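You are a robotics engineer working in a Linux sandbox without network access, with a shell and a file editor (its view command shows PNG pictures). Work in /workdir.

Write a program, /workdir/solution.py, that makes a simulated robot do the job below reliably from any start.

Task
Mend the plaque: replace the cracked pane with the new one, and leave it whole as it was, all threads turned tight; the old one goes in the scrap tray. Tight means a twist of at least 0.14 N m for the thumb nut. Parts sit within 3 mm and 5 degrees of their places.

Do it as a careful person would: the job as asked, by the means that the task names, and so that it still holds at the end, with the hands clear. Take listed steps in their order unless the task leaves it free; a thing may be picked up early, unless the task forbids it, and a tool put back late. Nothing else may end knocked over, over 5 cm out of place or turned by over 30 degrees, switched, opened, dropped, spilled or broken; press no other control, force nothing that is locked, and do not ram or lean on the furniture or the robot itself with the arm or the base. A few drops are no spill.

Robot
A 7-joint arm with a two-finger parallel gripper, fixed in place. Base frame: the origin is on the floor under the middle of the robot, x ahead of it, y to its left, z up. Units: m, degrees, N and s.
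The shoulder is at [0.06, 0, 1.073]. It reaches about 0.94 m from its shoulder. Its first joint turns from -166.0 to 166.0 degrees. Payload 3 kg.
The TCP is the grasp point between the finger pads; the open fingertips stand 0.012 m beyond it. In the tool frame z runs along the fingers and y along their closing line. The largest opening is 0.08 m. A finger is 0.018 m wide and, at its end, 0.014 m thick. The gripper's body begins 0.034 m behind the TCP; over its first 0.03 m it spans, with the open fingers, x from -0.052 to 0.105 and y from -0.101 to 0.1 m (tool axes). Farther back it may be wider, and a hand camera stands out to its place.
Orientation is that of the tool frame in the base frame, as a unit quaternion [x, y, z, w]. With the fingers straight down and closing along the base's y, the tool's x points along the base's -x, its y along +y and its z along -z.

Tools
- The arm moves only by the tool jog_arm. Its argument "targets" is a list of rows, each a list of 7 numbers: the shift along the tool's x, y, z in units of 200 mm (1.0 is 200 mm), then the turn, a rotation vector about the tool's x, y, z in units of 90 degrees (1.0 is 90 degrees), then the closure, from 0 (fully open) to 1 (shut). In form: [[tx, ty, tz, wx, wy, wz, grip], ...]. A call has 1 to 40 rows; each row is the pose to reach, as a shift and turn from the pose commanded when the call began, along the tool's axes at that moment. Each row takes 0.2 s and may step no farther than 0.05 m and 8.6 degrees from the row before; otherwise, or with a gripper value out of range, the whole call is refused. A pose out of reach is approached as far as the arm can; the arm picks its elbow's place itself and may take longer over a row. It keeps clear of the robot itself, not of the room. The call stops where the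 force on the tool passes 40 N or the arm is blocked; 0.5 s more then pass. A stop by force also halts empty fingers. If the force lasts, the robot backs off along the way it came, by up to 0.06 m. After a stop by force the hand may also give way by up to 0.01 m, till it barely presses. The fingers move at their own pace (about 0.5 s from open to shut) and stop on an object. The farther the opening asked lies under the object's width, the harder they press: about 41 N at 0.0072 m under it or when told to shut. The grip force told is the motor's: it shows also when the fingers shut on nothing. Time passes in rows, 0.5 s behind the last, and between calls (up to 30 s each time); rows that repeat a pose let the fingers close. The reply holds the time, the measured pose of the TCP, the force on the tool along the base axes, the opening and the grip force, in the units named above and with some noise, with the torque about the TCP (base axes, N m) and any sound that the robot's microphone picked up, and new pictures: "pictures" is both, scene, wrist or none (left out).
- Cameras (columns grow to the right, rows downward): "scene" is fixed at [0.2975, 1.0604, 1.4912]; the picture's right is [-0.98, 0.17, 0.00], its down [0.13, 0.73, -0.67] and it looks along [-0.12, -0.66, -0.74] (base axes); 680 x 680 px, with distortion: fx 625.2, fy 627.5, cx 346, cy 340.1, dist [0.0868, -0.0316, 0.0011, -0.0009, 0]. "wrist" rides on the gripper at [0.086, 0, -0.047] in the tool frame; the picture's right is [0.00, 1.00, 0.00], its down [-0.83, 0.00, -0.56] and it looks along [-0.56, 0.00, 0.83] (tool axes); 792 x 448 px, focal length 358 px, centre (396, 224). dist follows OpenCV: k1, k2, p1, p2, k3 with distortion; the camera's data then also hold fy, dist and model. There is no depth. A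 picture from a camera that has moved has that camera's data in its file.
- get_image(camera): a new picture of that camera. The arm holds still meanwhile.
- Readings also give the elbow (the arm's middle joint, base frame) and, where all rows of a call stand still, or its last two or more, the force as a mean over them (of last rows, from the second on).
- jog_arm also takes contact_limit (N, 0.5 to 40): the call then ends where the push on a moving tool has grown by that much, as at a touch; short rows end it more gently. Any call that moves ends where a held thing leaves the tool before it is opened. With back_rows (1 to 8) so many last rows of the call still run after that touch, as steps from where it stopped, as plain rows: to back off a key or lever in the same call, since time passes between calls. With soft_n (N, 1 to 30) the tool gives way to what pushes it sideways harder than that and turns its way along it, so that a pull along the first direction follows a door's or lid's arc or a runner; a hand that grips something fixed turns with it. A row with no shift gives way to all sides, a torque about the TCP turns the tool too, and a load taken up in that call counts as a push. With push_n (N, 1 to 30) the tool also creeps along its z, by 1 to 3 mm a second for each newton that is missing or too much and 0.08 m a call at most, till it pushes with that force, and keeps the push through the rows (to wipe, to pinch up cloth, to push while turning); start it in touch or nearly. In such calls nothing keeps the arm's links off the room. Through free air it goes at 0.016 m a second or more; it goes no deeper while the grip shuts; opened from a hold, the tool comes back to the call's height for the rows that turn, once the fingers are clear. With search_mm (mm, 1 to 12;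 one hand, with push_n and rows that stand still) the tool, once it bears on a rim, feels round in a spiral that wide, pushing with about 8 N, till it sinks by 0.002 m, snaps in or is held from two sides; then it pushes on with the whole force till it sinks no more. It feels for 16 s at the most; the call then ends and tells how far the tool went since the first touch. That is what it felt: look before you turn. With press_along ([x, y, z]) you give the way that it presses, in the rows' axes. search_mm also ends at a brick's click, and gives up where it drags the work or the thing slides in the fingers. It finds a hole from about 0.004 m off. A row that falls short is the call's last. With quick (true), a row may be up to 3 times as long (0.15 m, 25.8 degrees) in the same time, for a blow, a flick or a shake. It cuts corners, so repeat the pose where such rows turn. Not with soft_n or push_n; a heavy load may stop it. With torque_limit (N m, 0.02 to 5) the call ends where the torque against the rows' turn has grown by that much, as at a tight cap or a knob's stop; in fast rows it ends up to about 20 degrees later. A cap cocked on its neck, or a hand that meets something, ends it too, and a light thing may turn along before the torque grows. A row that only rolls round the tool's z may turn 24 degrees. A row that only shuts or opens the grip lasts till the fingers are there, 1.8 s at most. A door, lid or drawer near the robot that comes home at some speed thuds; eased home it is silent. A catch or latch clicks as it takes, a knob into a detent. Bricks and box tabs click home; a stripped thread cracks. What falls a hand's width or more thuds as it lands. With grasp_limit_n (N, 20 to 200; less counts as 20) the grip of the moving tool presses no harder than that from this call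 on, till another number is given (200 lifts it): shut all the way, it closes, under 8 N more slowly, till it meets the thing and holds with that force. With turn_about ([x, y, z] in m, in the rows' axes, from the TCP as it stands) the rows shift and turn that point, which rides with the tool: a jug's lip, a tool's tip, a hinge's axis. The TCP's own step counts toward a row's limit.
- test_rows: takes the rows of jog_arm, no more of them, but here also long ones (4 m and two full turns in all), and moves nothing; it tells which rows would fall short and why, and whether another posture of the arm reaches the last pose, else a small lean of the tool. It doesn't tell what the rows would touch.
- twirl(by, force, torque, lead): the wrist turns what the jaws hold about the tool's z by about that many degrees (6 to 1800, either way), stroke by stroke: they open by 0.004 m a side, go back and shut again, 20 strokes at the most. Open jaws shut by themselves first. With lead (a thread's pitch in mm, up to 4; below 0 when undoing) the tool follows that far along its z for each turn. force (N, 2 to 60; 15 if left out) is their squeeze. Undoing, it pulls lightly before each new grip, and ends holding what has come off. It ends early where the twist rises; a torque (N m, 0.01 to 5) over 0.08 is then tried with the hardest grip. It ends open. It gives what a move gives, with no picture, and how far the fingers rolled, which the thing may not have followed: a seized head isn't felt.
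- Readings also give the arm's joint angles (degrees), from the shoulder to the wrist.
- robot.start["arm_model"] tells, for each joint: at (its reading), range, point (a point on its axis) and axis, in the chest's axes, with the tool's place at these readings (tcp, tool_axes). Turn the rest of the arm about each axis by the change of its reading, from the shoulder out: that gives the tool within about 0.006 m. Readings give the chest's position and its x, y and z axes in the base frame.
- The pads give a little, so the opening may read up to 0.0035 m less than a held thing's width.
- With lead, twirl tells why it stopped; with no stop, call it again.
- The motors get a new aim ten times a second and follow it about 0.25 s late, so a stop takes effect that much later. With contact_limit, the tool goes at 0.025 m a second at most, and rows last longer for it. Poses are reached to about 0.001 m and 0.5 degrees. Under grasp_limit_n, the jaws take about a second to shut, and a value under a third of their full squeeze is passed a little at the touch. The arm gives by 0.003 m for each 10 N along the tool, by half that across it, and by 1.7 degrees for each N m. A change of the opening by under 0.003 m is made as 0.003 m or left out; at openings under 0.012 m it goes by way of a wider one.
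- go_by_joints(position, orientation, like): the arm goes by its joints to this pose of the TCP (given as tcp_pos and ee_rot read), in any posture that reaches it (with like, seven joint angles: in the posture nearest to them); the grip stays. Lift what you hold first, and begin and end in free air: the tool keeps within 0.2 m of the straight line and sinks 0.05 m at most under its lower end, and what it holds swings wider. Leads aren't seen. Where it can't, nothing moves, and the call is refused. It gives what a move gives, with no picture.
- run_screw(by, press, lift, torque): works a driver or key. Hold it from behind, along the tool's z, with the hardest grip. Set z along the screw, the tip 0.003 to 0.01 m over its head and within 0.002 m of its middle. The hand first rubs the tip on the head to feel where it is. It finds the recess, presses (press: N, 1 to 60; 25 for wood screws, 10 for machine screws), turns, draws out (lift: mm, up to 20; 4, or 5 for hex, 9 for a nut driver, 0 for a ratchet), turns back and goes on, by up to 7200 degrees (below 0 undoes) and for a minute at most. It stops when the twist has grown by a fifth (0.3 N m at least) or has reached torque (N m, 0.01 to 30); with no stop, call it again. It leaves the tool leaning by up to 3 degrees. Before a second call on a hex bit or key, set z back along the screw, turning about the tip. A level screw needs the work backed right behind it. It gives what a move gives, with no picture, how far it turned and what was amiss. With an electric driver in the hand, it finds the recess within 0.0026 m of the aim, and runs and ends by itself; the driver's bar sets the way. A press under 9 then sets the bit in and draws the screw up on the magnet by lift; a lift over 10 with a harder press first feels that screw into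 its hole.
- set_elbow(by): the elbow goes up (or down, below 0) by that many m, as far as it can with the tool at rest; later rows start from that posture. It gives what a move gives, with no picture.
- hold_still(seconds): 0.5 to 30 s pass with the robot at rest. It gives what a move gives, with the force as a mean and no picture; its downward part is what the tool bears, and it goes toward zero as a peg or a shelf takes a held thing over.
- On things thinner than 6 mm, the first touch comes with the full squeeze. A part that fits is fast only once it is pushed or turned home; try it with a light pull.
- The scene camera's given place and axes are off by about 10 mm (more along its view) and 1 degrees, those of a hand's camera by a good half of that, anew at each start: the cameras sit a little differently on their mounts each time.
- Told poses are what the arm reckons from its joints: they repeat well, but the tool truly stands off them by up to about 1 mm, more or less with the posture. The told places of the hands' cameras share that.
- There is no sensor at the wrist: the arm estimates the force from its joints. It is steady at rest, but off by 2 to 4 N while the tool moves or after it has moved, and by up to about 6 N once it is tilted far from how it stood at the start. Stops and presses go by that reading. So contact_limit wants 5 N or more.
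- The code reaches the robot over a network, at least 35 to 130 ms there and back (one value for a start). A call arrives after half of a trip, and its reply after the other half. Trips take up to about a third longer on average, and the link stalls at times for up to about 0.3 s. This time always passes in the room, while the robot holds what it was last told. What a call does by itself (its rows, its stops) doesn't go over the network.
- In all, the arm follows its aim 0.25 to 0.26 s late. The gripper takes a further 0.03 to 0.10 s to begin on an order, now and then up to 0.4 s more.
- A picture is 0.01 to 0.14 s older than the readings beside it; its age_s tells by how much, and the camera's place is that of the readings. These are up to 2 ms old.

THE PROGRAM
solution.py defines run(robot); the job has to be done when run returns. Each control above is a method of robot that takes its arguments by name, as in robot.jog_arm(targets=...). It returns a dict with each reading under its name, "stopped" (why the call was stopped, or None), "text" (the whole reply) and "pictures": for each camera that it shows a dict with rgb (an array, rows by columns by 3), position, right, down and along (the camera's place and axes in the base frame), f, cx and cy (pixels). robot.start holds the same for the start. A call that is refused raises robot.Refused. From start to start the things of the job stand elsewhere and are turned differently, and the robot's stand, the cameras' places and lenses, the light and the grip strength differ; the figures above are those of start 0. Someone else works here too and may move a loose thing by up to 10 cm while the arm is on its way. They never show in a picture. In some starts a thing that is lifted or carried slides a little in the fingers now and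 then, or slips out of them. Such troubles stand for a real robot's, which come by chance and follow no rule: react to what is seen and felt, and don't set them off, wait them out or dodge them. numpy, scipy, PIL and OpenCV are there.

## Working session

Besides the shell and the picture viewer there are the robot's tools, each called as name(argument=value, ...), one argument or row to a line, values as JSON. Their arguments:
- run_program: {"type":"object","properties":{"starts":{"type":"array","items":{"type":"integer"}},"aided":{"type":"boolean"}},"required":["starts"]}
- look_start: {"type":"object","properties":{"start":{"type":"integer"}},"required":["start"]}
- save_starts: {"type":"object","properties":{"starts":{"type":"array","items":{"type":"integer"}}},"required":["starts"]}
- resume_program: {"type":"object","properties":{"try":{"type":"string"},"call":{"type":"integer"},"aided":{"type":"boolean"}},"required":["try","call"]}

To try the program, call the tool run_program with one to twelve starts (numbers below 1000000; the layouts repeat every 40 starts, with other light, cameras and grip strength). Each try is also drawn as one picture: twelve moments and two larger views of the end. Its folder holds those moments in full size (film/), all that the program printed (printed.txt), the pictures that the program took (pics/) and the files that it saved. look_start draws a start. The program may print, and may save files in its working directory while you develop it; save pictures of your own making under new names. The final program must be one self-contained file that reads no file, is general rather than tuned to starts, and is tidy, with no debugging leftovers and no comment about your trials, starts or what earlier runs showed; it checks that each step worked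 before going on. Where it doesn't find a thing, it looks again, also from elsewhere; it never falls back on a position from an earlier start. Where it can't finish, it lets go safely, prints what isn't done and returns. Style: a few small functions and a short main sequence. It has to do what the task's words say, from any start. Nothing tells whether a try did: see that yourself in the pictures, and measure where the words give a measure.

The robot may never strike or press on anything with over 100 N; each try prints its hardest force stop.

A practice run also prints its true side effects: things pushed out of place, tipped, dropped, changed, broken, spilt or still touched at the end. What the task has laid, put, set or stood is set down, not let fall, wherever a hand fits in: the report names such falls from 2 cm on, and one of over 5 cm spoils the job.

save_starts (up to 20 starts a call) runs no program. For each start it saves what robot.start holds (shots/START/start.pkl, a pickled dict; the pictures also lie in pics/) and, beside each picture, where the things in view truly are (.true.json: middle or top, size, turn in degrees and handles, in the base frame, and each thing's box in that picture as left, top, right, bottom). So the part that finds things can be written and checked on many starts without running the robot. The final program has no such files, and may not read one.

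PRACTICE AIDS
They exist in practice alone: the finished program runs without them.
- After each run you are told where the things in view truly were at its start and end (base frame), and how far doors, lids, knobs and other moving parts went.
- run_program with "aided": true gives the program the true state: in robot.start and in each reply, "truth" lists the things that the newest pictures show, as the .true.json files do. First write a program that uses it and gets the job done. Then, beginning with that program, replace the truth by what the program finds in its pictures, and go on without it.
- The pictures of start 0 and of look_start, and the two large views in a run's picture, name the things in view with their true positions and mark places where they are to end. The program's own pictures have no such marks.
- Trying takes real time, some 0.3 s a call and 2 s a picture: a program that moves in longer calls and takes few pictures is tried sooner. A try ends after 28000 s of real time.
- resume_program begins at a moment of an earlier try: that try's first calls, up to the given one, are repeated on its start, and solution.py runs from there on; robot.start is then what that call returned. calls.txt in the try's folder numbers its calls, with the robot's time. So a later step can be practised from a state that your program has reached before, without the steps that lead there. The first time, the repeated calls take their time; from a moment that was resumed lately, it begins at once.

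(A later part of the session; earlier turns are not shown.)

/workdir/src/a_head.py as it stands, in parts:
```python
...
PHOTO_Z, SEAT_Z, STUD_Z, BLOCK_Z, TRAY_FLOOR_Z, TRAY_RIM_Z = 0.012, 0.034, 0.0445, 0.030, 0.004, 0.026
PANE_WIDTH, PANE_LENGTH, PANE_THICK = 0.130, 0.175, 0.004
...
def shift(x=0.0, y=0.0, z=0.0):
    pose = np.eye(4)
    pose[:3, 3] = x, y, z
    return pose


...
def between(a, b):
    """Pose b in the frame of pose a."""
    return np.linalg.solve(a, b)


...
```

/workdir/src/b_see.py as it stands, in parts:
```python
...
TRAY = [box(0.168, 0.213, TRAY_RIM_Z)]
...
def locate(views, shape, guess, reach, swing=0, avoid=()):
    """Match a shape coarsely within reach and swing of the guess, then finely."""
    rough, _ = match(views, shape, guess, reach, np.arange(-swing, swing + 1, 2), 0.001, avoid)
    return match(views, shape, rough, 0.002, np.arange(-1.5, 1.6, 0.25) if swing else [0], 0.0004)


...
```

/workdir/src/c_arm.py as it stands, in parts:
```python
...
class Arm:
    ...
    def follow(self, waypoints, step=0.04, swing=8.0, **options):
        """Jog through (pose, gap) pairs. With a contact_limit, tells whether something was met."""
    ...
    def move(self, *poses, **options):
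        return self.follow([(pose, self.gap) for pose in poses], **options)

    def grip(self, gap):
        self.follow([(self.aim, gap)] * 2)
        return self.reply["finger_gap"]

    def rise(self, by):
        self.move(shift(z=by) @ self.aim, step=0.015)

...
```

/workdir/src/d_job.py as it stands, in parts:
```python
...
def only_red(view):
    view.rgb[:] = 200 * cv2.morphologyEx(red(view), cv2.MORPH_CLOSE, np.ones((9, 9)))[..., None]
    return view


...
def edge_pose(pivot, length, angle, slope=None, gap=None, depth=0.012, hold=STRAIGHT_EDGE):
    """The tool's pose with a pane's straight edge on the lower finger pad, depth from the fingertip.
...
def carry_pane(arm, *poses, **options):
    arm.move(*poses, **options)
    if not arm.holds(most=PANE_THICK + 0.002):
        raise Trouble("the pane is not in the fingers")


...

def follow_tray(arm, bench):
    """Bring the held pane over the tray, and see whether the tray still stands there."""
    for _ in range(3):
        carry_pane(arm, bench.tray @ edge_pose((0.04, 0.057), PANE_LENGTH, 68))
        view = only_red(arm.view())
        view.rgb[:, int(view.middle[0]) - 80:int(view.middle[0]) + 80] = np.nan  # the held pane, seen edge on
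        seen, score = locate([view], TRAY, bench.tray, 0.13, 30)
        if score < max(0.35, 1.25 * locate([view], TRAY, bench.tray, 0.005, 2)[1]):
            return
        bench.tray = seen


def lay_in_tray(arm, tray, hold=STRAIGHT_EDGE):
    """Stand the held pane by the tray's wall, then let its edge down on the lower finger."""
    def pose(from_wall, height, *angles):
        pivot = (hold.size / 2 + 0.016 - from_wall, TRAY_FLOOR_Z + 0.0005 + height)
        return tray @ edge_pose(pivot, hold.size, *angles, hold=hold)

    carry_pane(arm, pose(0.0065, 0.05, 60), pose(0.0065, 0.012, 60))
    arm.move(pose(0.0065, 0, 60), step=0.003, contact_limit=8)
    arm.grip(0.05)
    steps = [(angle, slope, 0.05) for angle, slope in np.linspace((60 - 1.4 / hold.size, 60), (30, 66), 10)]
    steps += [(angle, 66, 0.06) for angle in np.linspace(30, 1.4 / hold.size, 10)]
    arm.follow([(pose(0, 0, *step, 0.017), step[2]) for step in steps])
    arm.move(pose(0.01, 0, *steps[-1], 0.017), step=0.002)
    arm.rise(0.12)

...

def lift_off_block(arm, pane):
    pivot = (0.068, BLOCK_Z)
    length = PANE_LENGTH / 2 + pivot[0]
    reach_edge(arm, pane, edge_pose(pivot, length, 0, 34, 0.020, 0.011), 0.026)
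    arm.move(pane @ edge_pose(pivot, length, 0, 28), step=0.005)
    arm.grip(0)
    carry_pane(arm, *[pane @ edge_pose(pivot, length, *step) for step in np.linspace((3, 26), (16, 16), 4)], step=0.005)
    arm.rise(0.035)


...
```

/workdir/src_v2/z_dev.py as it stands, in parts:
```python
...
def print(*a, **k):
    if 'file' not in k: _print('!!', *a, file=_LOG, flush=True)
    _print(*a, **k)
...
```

```bash
cd /workdir && cat src/z_dev.py; for f in dev/ctx_now.py dev/drops.py dev/e12.py dev/e15.py dev/pl.sh; do echo "=== $f"; cat $f; done; ls runs | tail -40
```

```text
# ---- development wrapper
import pickle, time, traceback, sys
np.set_printoptions(precision=4, suppress=True, linewidth=200)
_LOG = open('log.txt', 'w')
def log(*a): print(*a, file=_LOG, flush=True)
_SKIP = ('t:', 'tcp_pos', 'ee_rot', 'contact_force', 'ft_torque', 'finger_gap', 'grasp_force', 'joint angles', 'elbow', 'chest', 'joints allow', 'mean force')
_SHORT = {'thumb nut': 'N', 'cracked pane': 'OLD', 'new pane': 'NEW', 'arched plaque': 'PL', 'scrap tray': 'TR'}
class _Spy:
    def __init__(s, robot):
        s.r = robot; s.start = robot.start; s.Refused = robot.Refused; s.n = 0; s.F = np.eye(4); s.seen = {}; s.last = robot.start
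        for t in robot.start.get('truth') or []:
            if t['name'] in ('cracked pane', 'arched plaque') and (robot.start['t'] < 1 or t['name'] == 'arched plaque'):
                B = turn(z=round(t['yaw'] / 45) * 45); c = (B[:3, :3].T @ t['centre']).round(2); s.F = B @ shift(c[0], c[1], .72)
        s.aided = bool(robot.start.get('truth'))
    def __getattr__(s, name):
        def call(**kw):
            s.n += 1
            f = sys._getframe(1); names = []
            while f and f.f_code.co_name != 'run': names.append(f.f_code.co_name); f = f.f_back
            who = '<'.join(n for n in names if n not in ('follow', 'move', '<listcomp>', 'outer', 'attempt'))[:44]
            try: r = getattr(s.r, name)(**kw)
            except s.Refused as e:
                log(s.n, who, 'REFUSED', e); raise
            if name == 'get_image':
                d = dict(r['pictures'][kw['camera']]); d['truth'] = r.get('truth'); d['F'] = s.F; d['who'] = who; d['q'] = s.last['joint angles']; d['tcp'] = s.last['tcp_pos']; d['quat'] = s.last['ee_rot']
                pickle.dump(d, open(f'{s.n:03d}.pkl', 'wb')); log(s.n, who, 'PIC')
            elif 'tcp_pos' in r:
                s.last = r; B = s.F[:3, :3].T
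                log(s.n, who, name[:4], f"t{r['t']:.0f}", (apply(np.linalg.inv(s.F), r['tcp_pos']) * 1e3).round(1), 'F', (B @ r['contact_force']).round(0), 'Tz', r['ft_torque'][2], 'g', round(r['finger_gap'] * 1e3, 1), round(r['grasp_force']),
                    'q', ' '.join(str(round(v)) for v in r['joint angles']), '|'.join(l for l in r['text'].split('\n') if not l.startswith(_SKIP))[:150])
            out = []
            for t in r.get('truth') or []:
                if t['name'] in _SHORT:
                    c = apply(np.linalg.inv(s.F), t['centre']) * 1e3; yaw = (t['yaw'] - rotvec(s.F)[2] + 180) % 360 - 180
                    k = _SHORT[t['name']]; st = np.r_[c, 0 if k == 'N' else yaw, t['tilt'] / 3]
                    old = s.seen.setdefault(k, [])
                    if not any(abs(o - st).max() < .9 for o in old[-(30 if k == 'N' else 1):]):
                        old.append(st); out.append(f"{k}({c[0]:.1f},{c[1]:.1f},{c[2]:.0f} y{yaw:.0f} t{t['tilt']} h{(t['foot_top_z'][1]-t['foot_top_z'][0])*1e3:.0f})")
            if out: log('      >>', *out)
            return r
        return call
def _where(p):
    w = between(SPY.F, p); return f"({w[0,3]*1e3:.1f},{w[1,3]*1e3:.1f} y{rotvec(w)[2]:.1f})"
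def _watch(owner, name, show):
    inner = owner[name] if isinstance(owner, dict) else getattr(owner, name)
    def outer(*a, **k):
        r = inner(*a, **k); log('##', name, show(r, a)); return r
    if isinstance(owner, dict): owner[name] = outer
    else: setattr(owner, name, outer)
_watch(globals(), 'locate', lambda r, a: f"z{a[1][0][2]*1e3:.0f} {_where(r[0])} {r[1]:.2f}")
_watch(globals(), 'fit_photo', lambda r, a: f"{_where(r[0])} {r[2]:.2f}")
_watch(globals(), 'nut_over_seat', lambda r, a: r)
_watch(globals(), 'clearest_grasp', lambda r, a: (r[1][6], round(r[0][2, 3] - .72, 4)))
_watch(globals(), 'locate_nut', lambda r, a: f"{(between(SPY.F, r[0])[:3, 3] * 1e3).round(1)} axis {between(SPY.F, r[0])[:3, 2].round(2)} {r[1]:.2f}")
_ns = nut_scores
def nut_scores(*a):
    r = _ns(*a)
    if sys._getframe(1).f_code.co_name == 'pick_nut': log('## hover', r.max().round(2))
    return r
_match = match
def match(*a, **k):
    r = _match(*a, **k)
    if sys._getframe(1).f_code.co_name in ('spot_at_bench_edge', 'find_plaque'): log('## match', _where(r[0]), round(r[1], 2))
    return r
_print = print
def print(*a, **k):
    if 'file' not in k: _print('!!', *a, file=_LOG, flush=True)
    _print(*a, **k)
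_run = run
def run(robot):
    global SPY
    SPY = _Spy(robot)
    try: _run(SPY)
    except Exception:
        log(traceback.format_exc()); print(traceback.format_exc()[-150:])
=== dev/ctx_now.py
_CTX = [
(1.9258000000000002, [[0.7032856857823101, 0.7109073386691869, 0.0, 0.36812029741866964], [-0.710907338669187, 0.7032856857823101, 0.0, 0.6363122566546235], [0.0, 0.0, 1.0, 0.72], [0.0, 0.0, 0.0, 1.0]], [[0.9999403287742588, -0.01092165974468731, 0.00023714815687192795, -0.007860074277700201], [0.010920976884077413, 0.9999366877121044, 0.0027116104518424416, 0.0017622073650124111], [-0.00026674842919470715, -0.0027088587571837477, 0.9999962954578927, -0.0007695442955806275], [0.0, 0.0, 0.0, 1.0]]),
(2.8566, [[0.7075220592816338, 0.7066912590586335, 0.0, 0.4376656130576036], [-0.7066912590586334, 0.7075220592816337, 0.0, 0.6360559292803049], [0.0, 0.0, 1.0, 0.72], [0.0, 0.0, 0.0, 1.0]], [[0.9999323455992472, -0.011147956044870816, 0.003320737931435621, 0.001120494401334633], [0.011161846281833074, 0.9999289086971596, -0.004194131529669044, 0.0036418224995418613], [-0.0032737458619105262, 0.004230913344546662, 0.9999856908777757, -0.01297998961093619], [0.0, 0.0, 0.0, 1.0]]),
(2.1166, [[0.7044235007061602, 0.7097799177582288, 0.0, 0.4035086369335325], [-0.7097799177582288, 0.7044235007061602, 0.0, 0.530367698819038], [0.0, 0.0, 1.0, 0.72], [0.0, 0.0, 0.0, 1.0]], [[0.9999215106263645, -0.006879325710884909, 0.010471268521664558, 0.006398882452505266], [0.0069443248817730435, 0.9999567679682791, -0.006183732397963724, 0.0010530668618598837], [-0.010428275918177129, 0.0062559629312198, 0.9999260542606025, 0.0066118357955605505], [0.0, 0.0, 0.0, 1.0]]),
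(3.0812, [[0.7096539443157228, 0.7045504093513371, 0.0, 0.40299151588067517], [-0.7045504093513372, 0.7096539443157229, 0.0, 0.6008847275032928], [0.0, 0.0, 1.0, 0.72], [0.0, 0.0, 0.0, 1.0]], [[0.9999454762357181, 0.008458231141463358, 0.006123959640669679, 0.005877896878321498], [-0.008529000951628406, 0.999896065940392, 0.011623831541034054, -0.0029151630518681588], [-0.00602500609875985, -0.011675429023586063, 0.9999136881044409, 0.002734316195666843], [0.0, 0.0, 0.0, 1.0]]),
(2.9341, [[0.7070959551455107, 0.7071176070618365, 0.0, 0.33287960947617923], [-0.7071176070618366, 0.7070959551455108, 0.0, 0.600833966142107], [0.0, 0.0, 0.9999999999999999, 0.72], [0.0, 0.0, 0.0, 1.0]], [[0.9999696849381179, -0.007747064574974524, -0.0007824290591628038, -0.009224964688808412], [0.007751701772097656, 0.999951297176894, 0.006108550882450402, -0.0024795972070707087], [0.0007350676145128816, -0.006114430858076843, 0.9999810365256353, 0.009270484500884033], [0.0, 0.0, 0.0, 1.0]]),
(2.4591000000000003, [[0.0007763446796790715, 0.9999996986444236, 0.0, 0.6605354059841709], [-0.9999996986444236, 0.0007763446796790719, 0.0, 0.040039325774643204], [0.0, 0.0, 0.9999999999999998, 0.72], [0.0, 0.0, 0.0, 1.0]], [[0.9999849662439758, -0.0050374640379373834, 0.00216592753827568, 0.0010556455042377171], [0.005040423557334017, 0.9999863679274524, -0.001363117612044123, 0.0013655317244732656], [-0.0021590313562441944, 0.0013740143114539145, 0.9999967253287756, 0.009538757871465242], [0.0, 0.0, 0.0, 1.0]]),
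(3.0304, [[0.7073049281190548, 0.7069085787133291, 0.0, 0.3323754550462288], [-0.7069085787133291, 0.7073049281190548, 0.0, 0.5307553678206077], [0.0, 0.0, 1.0, 0.72], [0.0, 0.0, 0.0, 1.0]], [[0.9999992449935092, 0.0012280155464322352, -4.461198807069484e-05, -0.0005038747207891289], [-0.0012279490619844765, 0.9999981789031197, 0.0014609351613503667, 0.000830136983174692], [4.640595791841027e-05, -0.0014608792770859323, 0.999998931838542, 0.002974848656829473], [0.0, 0.0, 0.0, 1.0]]),
]
def context(robot):
    arm = Arm(robot); f = sum(robot.r.get_image(camera='scene')['pictures']['scene']['position'])
    _, P, M = min(_CTX, key=lambda c: abs(c[0] - f))
    P = np.array(P); arm.mount = np.array(M); robot.F = P
    return arm, SimpleNamespace(plaque=P, tray=P @ shift(.24), block=P @ shift(-.2), nuts=[P @ shift(*s) for s in NUT_SPOTS])
=== dev/drops.py
DROPS=[(-.05,18,.02),(0,50,0),(.13,68,0)]
=== dev/e12.py
def true_pane(arm, bench, name, extra=True):
    x = between(bench.plaque, arm.pose)[0, 3]
    R = (90, 0, -90, -180)
    log('## set off')
    arm.look(bench.plaque @ shift(x, .04), 0.2, R)
    t = [t for t in arm.robot.get_image(camera='wrist')['truth'] if t['name'] == name][0]
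    c = apply(np.linalg.inv(bench.plaque), t['centre'])
    views = arm.look(bench.plaque @ shift(*c[:2]), 0.2, R)
    for view in views:
        for pixel in view.pixels(known_outlines(bench, bench.nuts)).round().astype(int).tolist():
            cv2.circle(view.rgb, pixel, 3, (np.nan,) * 3, -1)
    g = shift(*t['centre']) @ turn(z=t['yaw'])
    fs = match_tilted_pane(views, g, [.0021] * 3, range(-40, 41, 2), (-4, -2, 0, 2, 4), .001)
    p, s = [f for f in fs if abs(np.degrees(np.arccos(f[0][2, 2])) - t['tilt']) < 2][0]
    log('## true', (c * 1e3).round(), t['yaw'] + 45, t['tilt'], rotvec(between(bench.plaque, p)).round(), round(s, 2))
    pickle.dump((p, bench, arm.mount), open(f'true{arm.robot.n:03d}.pkl', 'wb'))
    return p
def fetch(arm, bench):
    pane = settle_pane(arm, bench.block @ shift(y=-0.023), [BLOCK_Z], 0.009, 0.008)
    if pane is None: raise Trouble('not on block')
    lift_off_block(arm, pane)
def drop(arm, bench, x, angle, y):
    if angle > 20:
        arm.move(bench.plaque @ shift(-.2) @ edge_pose((0.087, 0.057), PANE_LENGTH, angle))
    arm.move(bench.plaque @ shift(x, y) @ edge_pose((0.087, 0.057), PANE_LENGTH, angle))
    arm.grip(.012 if angle > 45 else .04); arm.move(arm.aim @ shift(z=-.03)); arm.let_go()
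def run(robot):
    arm, bench = context(robot)
    bench.other_pane = bench.plaque @ shift(.24, .023, .004); bench.tray = bench.plaque @ shift(.24, .006)
    for spec in DROPS:
        log('#### drop', spec)
        fetch(arm, bench); drop(arm, bench, *spec)
        for _ in range(3):
            try:
                pane = true_pane(arm, bench, 'new pane')
                if pane[2, 2] > .998 and abs(pane[2, 3] - .752) < .003: break
                lay_on_block(arm, bench.block, lift_fallen_pane(arm, bench, pane))
                t = [t for t in arm.robot.get_image(camera='wrist')['truth'] if t['name'] == 'new pane']
                if t and t[0]['tilt'] == 0: break
            except (Trouble, robot.Refused) as e:
                log('!!', e); arm.let_go()
=== dev/e15.py
_HOLDS = None; _WAYS = [(33, .015), (38, .015), (43, .017), (48, .018)]
def run(robot):
    arm, bench = context(robot)
    bench.other_pane = bench.block @ shift(z=BLOCK_Z)
    try:
        pane = true_pane(arm, bench, 'cracked pane')
        lay_in_tray(arm, bench.tray, lift_fallen_pane(arm, bench, pane))
    except (Trouble, robot.Refused) as e:
        log('!!', e); arm.let_go()
    arm.look(bench.tray, .2, [0])
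=== dev/pl.sh
d=$(ls -d runs/$1*|tail -1); grep -v "PIC\|travel<look\|## locate\|## set\|let_go\|slide_pane\|lift_off_block\|<drop\| drop " $d/log.txt | sed 's/ Tz [-0-9.]*//; s/  */ /g; s/N([^)]*)//g; s/PL([^)]*)//; s/lift_fallen_pane/LF/; s/ jog_ t[0-9]*//' | grep -v ">> *$" | cut -c1-170
032_start1040
032_start1041
032_start1042
032_start1043
032_start1045
032_start1046
032_start1047
032_start1048
032_start1049
032_start1050
032_start1051
032_start1052
033_start1046
034_start1043
034_start1050
034_start14
034_start4
034_start5
035_start2013
035_start2014
035_start2015
035_start2016
035_start2017
035_start2018
035_start2019
035_start2020
035_start2021
035_start2022
035_start2023
035_start2024
036_start1046
037_start2014
038_start2023
039_start2019
040_start2019
041_start2019
042_start2019
043_start2019
044_start2019
045_start2023
```

View /workdir/start0/pics/000_scene.png

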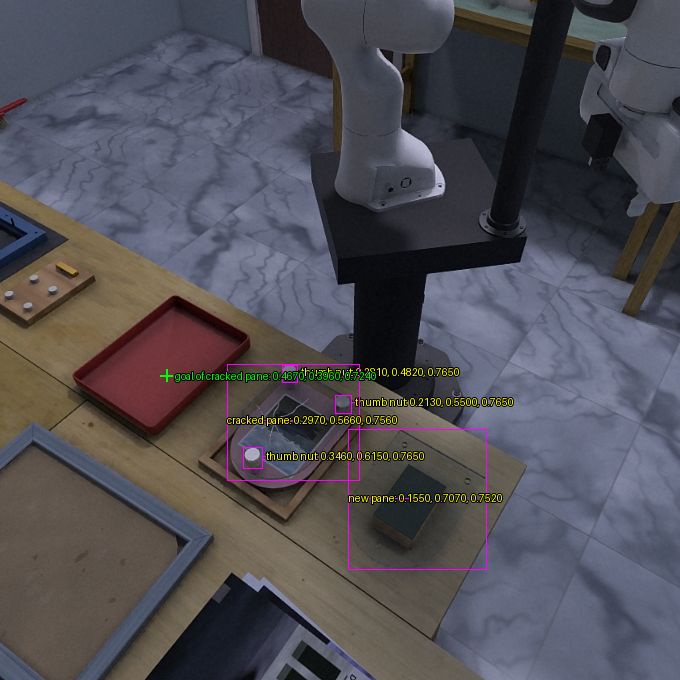

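```bash
cd /workdir && diff src_v4/d_job.py src/d_job.py | grep -v "^>" | head -120; sh dev/pl.sh 045
```

```text
78a79,92
274a289,294
277c297
< def edge_pose(pivot, length, angle, slope=None, gap=None, depth=0.012):
---
287,288c307,309
<     return (shift(0, *pivot) @ turn(x=-angle) @ shift(y=-length) @ turn(x=angle - slope)
<             @ shift(0, depth - 0.012, gap / 2) @ turn(x=-90) @ turn(y=15))
---
356,358c377,378
< def lay_in_tray(arm, bench):
<     """Stand the held pane's tip in the tray, then let its edge down on the lower finger."""
<     floor = TRAY_FLOOR_Z + 0.0005
---
360c380
<         carry_pane(arm, bench.tray @ edge_pose((0.097, floor + 0.05), PANE_LENGTH, 68))
---
362c382
<         view.rgb[:, int(view.middle[0]) - 45:int(view.middle[0]) + 45] = np.nan  # the held pane, seen edge on
---
364,365c384,385
<         if score < 0.4 or distance(seen, bench.tray) < 0.008:
<             break
---
367,369c387,396
<     tray = bench.tray
<     arm.move(tray @ edge_pose((0.097, floor + 0.012), PANE_LENGTH, 60))
<     arm.move(tray @ edge_pose((0.097, floor), PANE_LENGTH, 60), step=0.003, contact_limit=8)
---
371,374c398,401
<     steps = [(angle, slope, 0.05) for angle, slope in np.linspace((52, 60), (30, 66), 10)]
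<     steps += [(angle, 66, 0.06) for angle in np.linspace(30, 8, 10)]
<     arm.follow([(tray @ edge_pose((0.1035, floor), PANE_LENGTH, *step, 0.017), step[2]) for step in steps])
<     arm.move(tray @ shift(y=-0.01) @ between(tray, arm.aim), step=0.002)
---
375a403,456
 >> NEW(-200.2,-0.7,32 y0 t0 h4)   OLD(-60.5,73.4,25 y-9 t21 h50)  TR(239.6,1.0,13 y0 t0 h26)
## true [-60. 73. 25.] -9.0 21 [ -2. -20. -9.] 0.49
## hold 90 -0.023 [38, 0.015, 0.0045]
18 travel<LF go_b t424 [-14.4 43.9 166.7] F [-2. 0. -0.] g 36.0 0 q 12 45 43 105 39 38 -24 
19 grip<LF [-14.6 43.9 166.7] F [-2. 0. -0.] g 79.9 0 q 12 45 43 105 39 38 -24 
20 LF [-14.9 43.5 101.9] F [-2. 1. -2.] g 79.9 0 q 13 53 41 102 38 35 -28 
21 LF [-14.8 44. 77. ] F [-1. 2. -1.] g 79.9 0 q 14 56 40 101 37 34 -29 
22 LF [-29.8 46.4 77.3] F [-2. 2. -3.] g 79.9 0 q 16 56 41 100 38 33 -28 
 >> OLD(-62.6,74.1,25 y-9 t21 h50)
23 LF [-34.2 47.3 84.2] F [-2. 1. -3.] g 79.9 0 q 17 55 40 100 37 32 -27 
 >> OLD(-66.1,74.8,28 y-9 t24 h56)
24 LF [-42.2 48.6 94. ] F [-1. 1. -2.] g 79.9 0 q 18 53 39 100 36 32 -24 
 >> OLD(-72.5,75.5,32 y-9 t29 h66)
25 LF [-50.9 49.4 102.6] F [-0. 0. -2.] g 79.9 0 q 20 52 39 101 36 31 -22 
 >> OLD(-78.2,76.9,36 y-9 t33 h75)
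26 LF [-25.2 45.8 76. ] F [-1. -0. -2.] g 0.0 26 q 20 52 36 101 34 31 -22 
 >> OLD(-90.9,76.8,10 y-10 t7 h20)
27 LF [-38.2 47.3 91.7] F [ 0. 1. -2.] g 0.0 25 q 21 51 36 101 34 31 -20 
28 carry_pane<LF [-37.5 47.3 151.3] F [-1. 1. -2.] g 0.0 26 q 20 44 38 103 34 35 -17 
!! the pane is not in the fingers
```

```bash
cd /workdir && for r in 035_start2014 035_start2023 032_start1046; do echo == $r; grep -n "lift_off\|lay_in\|lay_on\|carry_pane\|!!" runs/$r/log.txt | cut -c1-260 | head -22; done
```

```text
== 035_start2014
== 035_start2023
== 032_start1046grep: runs/035_start2014/log.txt: No such file or directory
grep: runs/035_start2023/log.txt: No such file or directory
grep: runs/032_start1046/log.txt: No such file or directory
```

```bash
cd /workdir && ls runs/035_start2014 runs/045_start2023 runs/032_start1046| head -80; du -sh runs; sed -n 95,115p runs/035_start2023/calls.txt | cut -c1-200; cat runs/035_start2023/printed.txt; cat runs/035_start2014/printed.txt;  cat runs/032_start1046/printed.txt
```

```text
runs/032_start1046:
calib.pkl
calls.txt
film.png
printed.txt
solution.py

runs/035_start2014:
calib.pkl
calls.txt
film.png
printed.txt
solution.py

runs/045_start2023:
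002.pkl
004.pkl
006.pkl
008.pkl
009.pkl
011.pkl
013.pkl
015.pkl
017.pkl
034.pkl
calls.txt
film.png
log.txt
printed.txt
solution.py
true017.pkl
5.1G	runs
95 358.7 s get_image
96 363.8 s go_by_joints
97 363.9 s get_image
98 369.9 s go_by_joints
99 371.0 s jog_arm
100 372.6 s jog_arm
101 374.3 s jog_arm
102 379.5 s jog_arm
103 380.7 s jog_arm
104 383.0 s jog_arm
105 383.8 s jog_arm
106 385.8 s jog_arm
107 386.9 s hold_still
108 388.1 s jog_arm
109 389.8 s jog_arm
110 390.6 s jog_arm
111 393.4 s go_by_joints
112 393.6 s get_image
113 398.6 s go_by_joints
114 398.7 s get_image
115 399.6 s go_by_joints
scrap_old_pane: stopped in row 8: the held thing left the tool; the commanded pose is now the measured one
scrap_old_pane: the cracked pane is not in the tray
scrap_old_pane: the cracked pane is not in the tray
scrap_old_pane: the cracked pane is not in the tray
scrap_old_pane: the cracked pane is not in the tray
Not done: scrap the cracked pane, fit the new pane, do up nut 3, do up nut 2, do up nut 1
scrap_old_pane: stopped in row 5: the held thing left the tool; the commanded pose is now the measured one
scrap_old_pane: the cracked pane is not in the tray
scrap_old_pane: the cracked pane is not in the tray
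scrap_old_pane: the cracked pane is not in the tray
scrap_old_pane: the cracked pane is not in the tray
Not done: scrap the cracked pane, fit the new pane, do up nut 3, do up nut 2, do up nut 1
fit_new_pane: stopped in row 9: the held thing left the tool; the commanded pose is now the measured one
fit_new_pane: the new pane is not on its block
fit_new_pane: the new pane is not on its block
fit_new_pane: the new pane is not on its block
fit_new_pane: the new pane is not on its block
Not done: fit the new pane, do up nut 3, do up nut 2, do up nut 1
```

```bash
cd /workdir && rm -rf src_v5 && cp -r src_v4 src_v5 && python3 - <<'E'
import re
s=open('src_v5/d_job.py').read()
a=s.index('def lay_in_tray'); b=s.index('def lift_off_block')
new='''def follow_tray(arm, bench):
    """Bring the held pane over the tray, and see whether the tray still stands there."""
    for _ in range(3):
        carry_pane(arm, bench.tray @ edge_pose((0.04, 0.057), PANE_LENGTH, 68))
        view = only_red(arm.view())
        view.rgb[:, int(view.middle[0]) - 80:int(view.middle[0]) + 80] = np.nan  # the held pane, seen edge on
        seen, score = locate([view], TRAY, bench.tray, 0.13, 30)
        if score < max(0.35, 1.25 * locate([view], TRAY, bench.tray, 0.005, 2)[1]):
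            return
        bench.tray = seen


def lay_in_tray(arm, tray):
    """Stand the held pane's tip in the tray, then let its edge down on the lower finger."""
    floor = TRAY_FLOOR_Z + 0.0005
    carry_pane(arm, *[tray @ edge_pose((0.097, floor + height), PANE_LENGTH, 60) for height in (0.05, 0.012)])
    arm.move(tray @ edge_pose((0.097, floor), PANE_LENGTH, 60), step=0.003, contact_limit=8)
    arm.grip(0.05)
    steps = [(angle, slope, 0.05) for angle, slope in np.linspace((52, 60), (30, 66), 10)]
    steps += [(angle, 66, 0.06) for angle in np.linspace(30, 8, 10)]
    arm.follow([(tray @ edge_pose((0.1035, floor), PANE_LENGTH, *step, 0.017), step[2]) for step in steps])
    arm.move(tray @ shift(y=-0.01) @ between(tray, arm.aim), step=0.002)
    arm.rise(0.12)


'''
print(s[a:b])
s=s[:a]+new+s[b:]
s=s.replace("        lay_in_tray(arm, bench)\n","        follow_tray(arm, bench)\n        lay_in_tray(arm, bench.tray)\n")
open('src_v5/d_job.py','w').write(s)
E
cat src_v5/a_head.py src_v5/b_see.py src_v5/c_arm.py src_v5/d_job.py src/z_dev.py > solution.py; python3 -m py_compile solution.py; grep -n "follow_tray" solution.py; df -h /workdir | tail -1
```

```text
def lay_in_tray(arm, bench):
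    """Stand the held pane's tip in the tray, then let its edge down on the lower finger."""
    floor = TRAY_FLOOR_Z + 0.0005
    for _ in range(3):
        carry_pane(arm, bench.tray @ edge_pose((0.097, floor + 0.05), PANE_LENGTH, 68))
        view = only_red(arm.view())
        view.rgb[:, int(view.middle[0]) - 45:int(view.middle[0]) + 45] = np.nan  # the held pane, seen edge on
        seen, score = locate([view], TRAY, bench.tray, 0.13, 30)
        if score < 0.4 or distance(seen, bench.tray) < 0.008:
            break
        bench.tray = seen
    tray = bench.tray
    arm.move(tray @ edge_pose((0.097, floor + 0.012), PANE_LENGTH, 60))
    arm.move(tray @ edge_pose((0.097, floor), PANE_LENGTH, 60), step=0.003, contact_limit=8)
    arm.grip(0.05)
    steps = [(angle, slope, 0.05) for angle, slope in np.linspace((52, 60), (30, 66), 10)]
    steps += [(angle, 66, 0.06) for angle in np.linspace(30, 8, 10)]
    arm.follow([(tray @ edge_pose((0.1035, floor), PANE_LENGTH, *step, 0.017), step[2]) for step in steps])
    arm.move(tray @ shift(y=-0.01) @ between(tray, arm.aim), step=0.002)
    arm.rise(0.12)



766:def follow_tray(arm, bench):
821:        follow_tray(arm, bench)
/dev/vda        252G  6.5G   75G   9% /
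```

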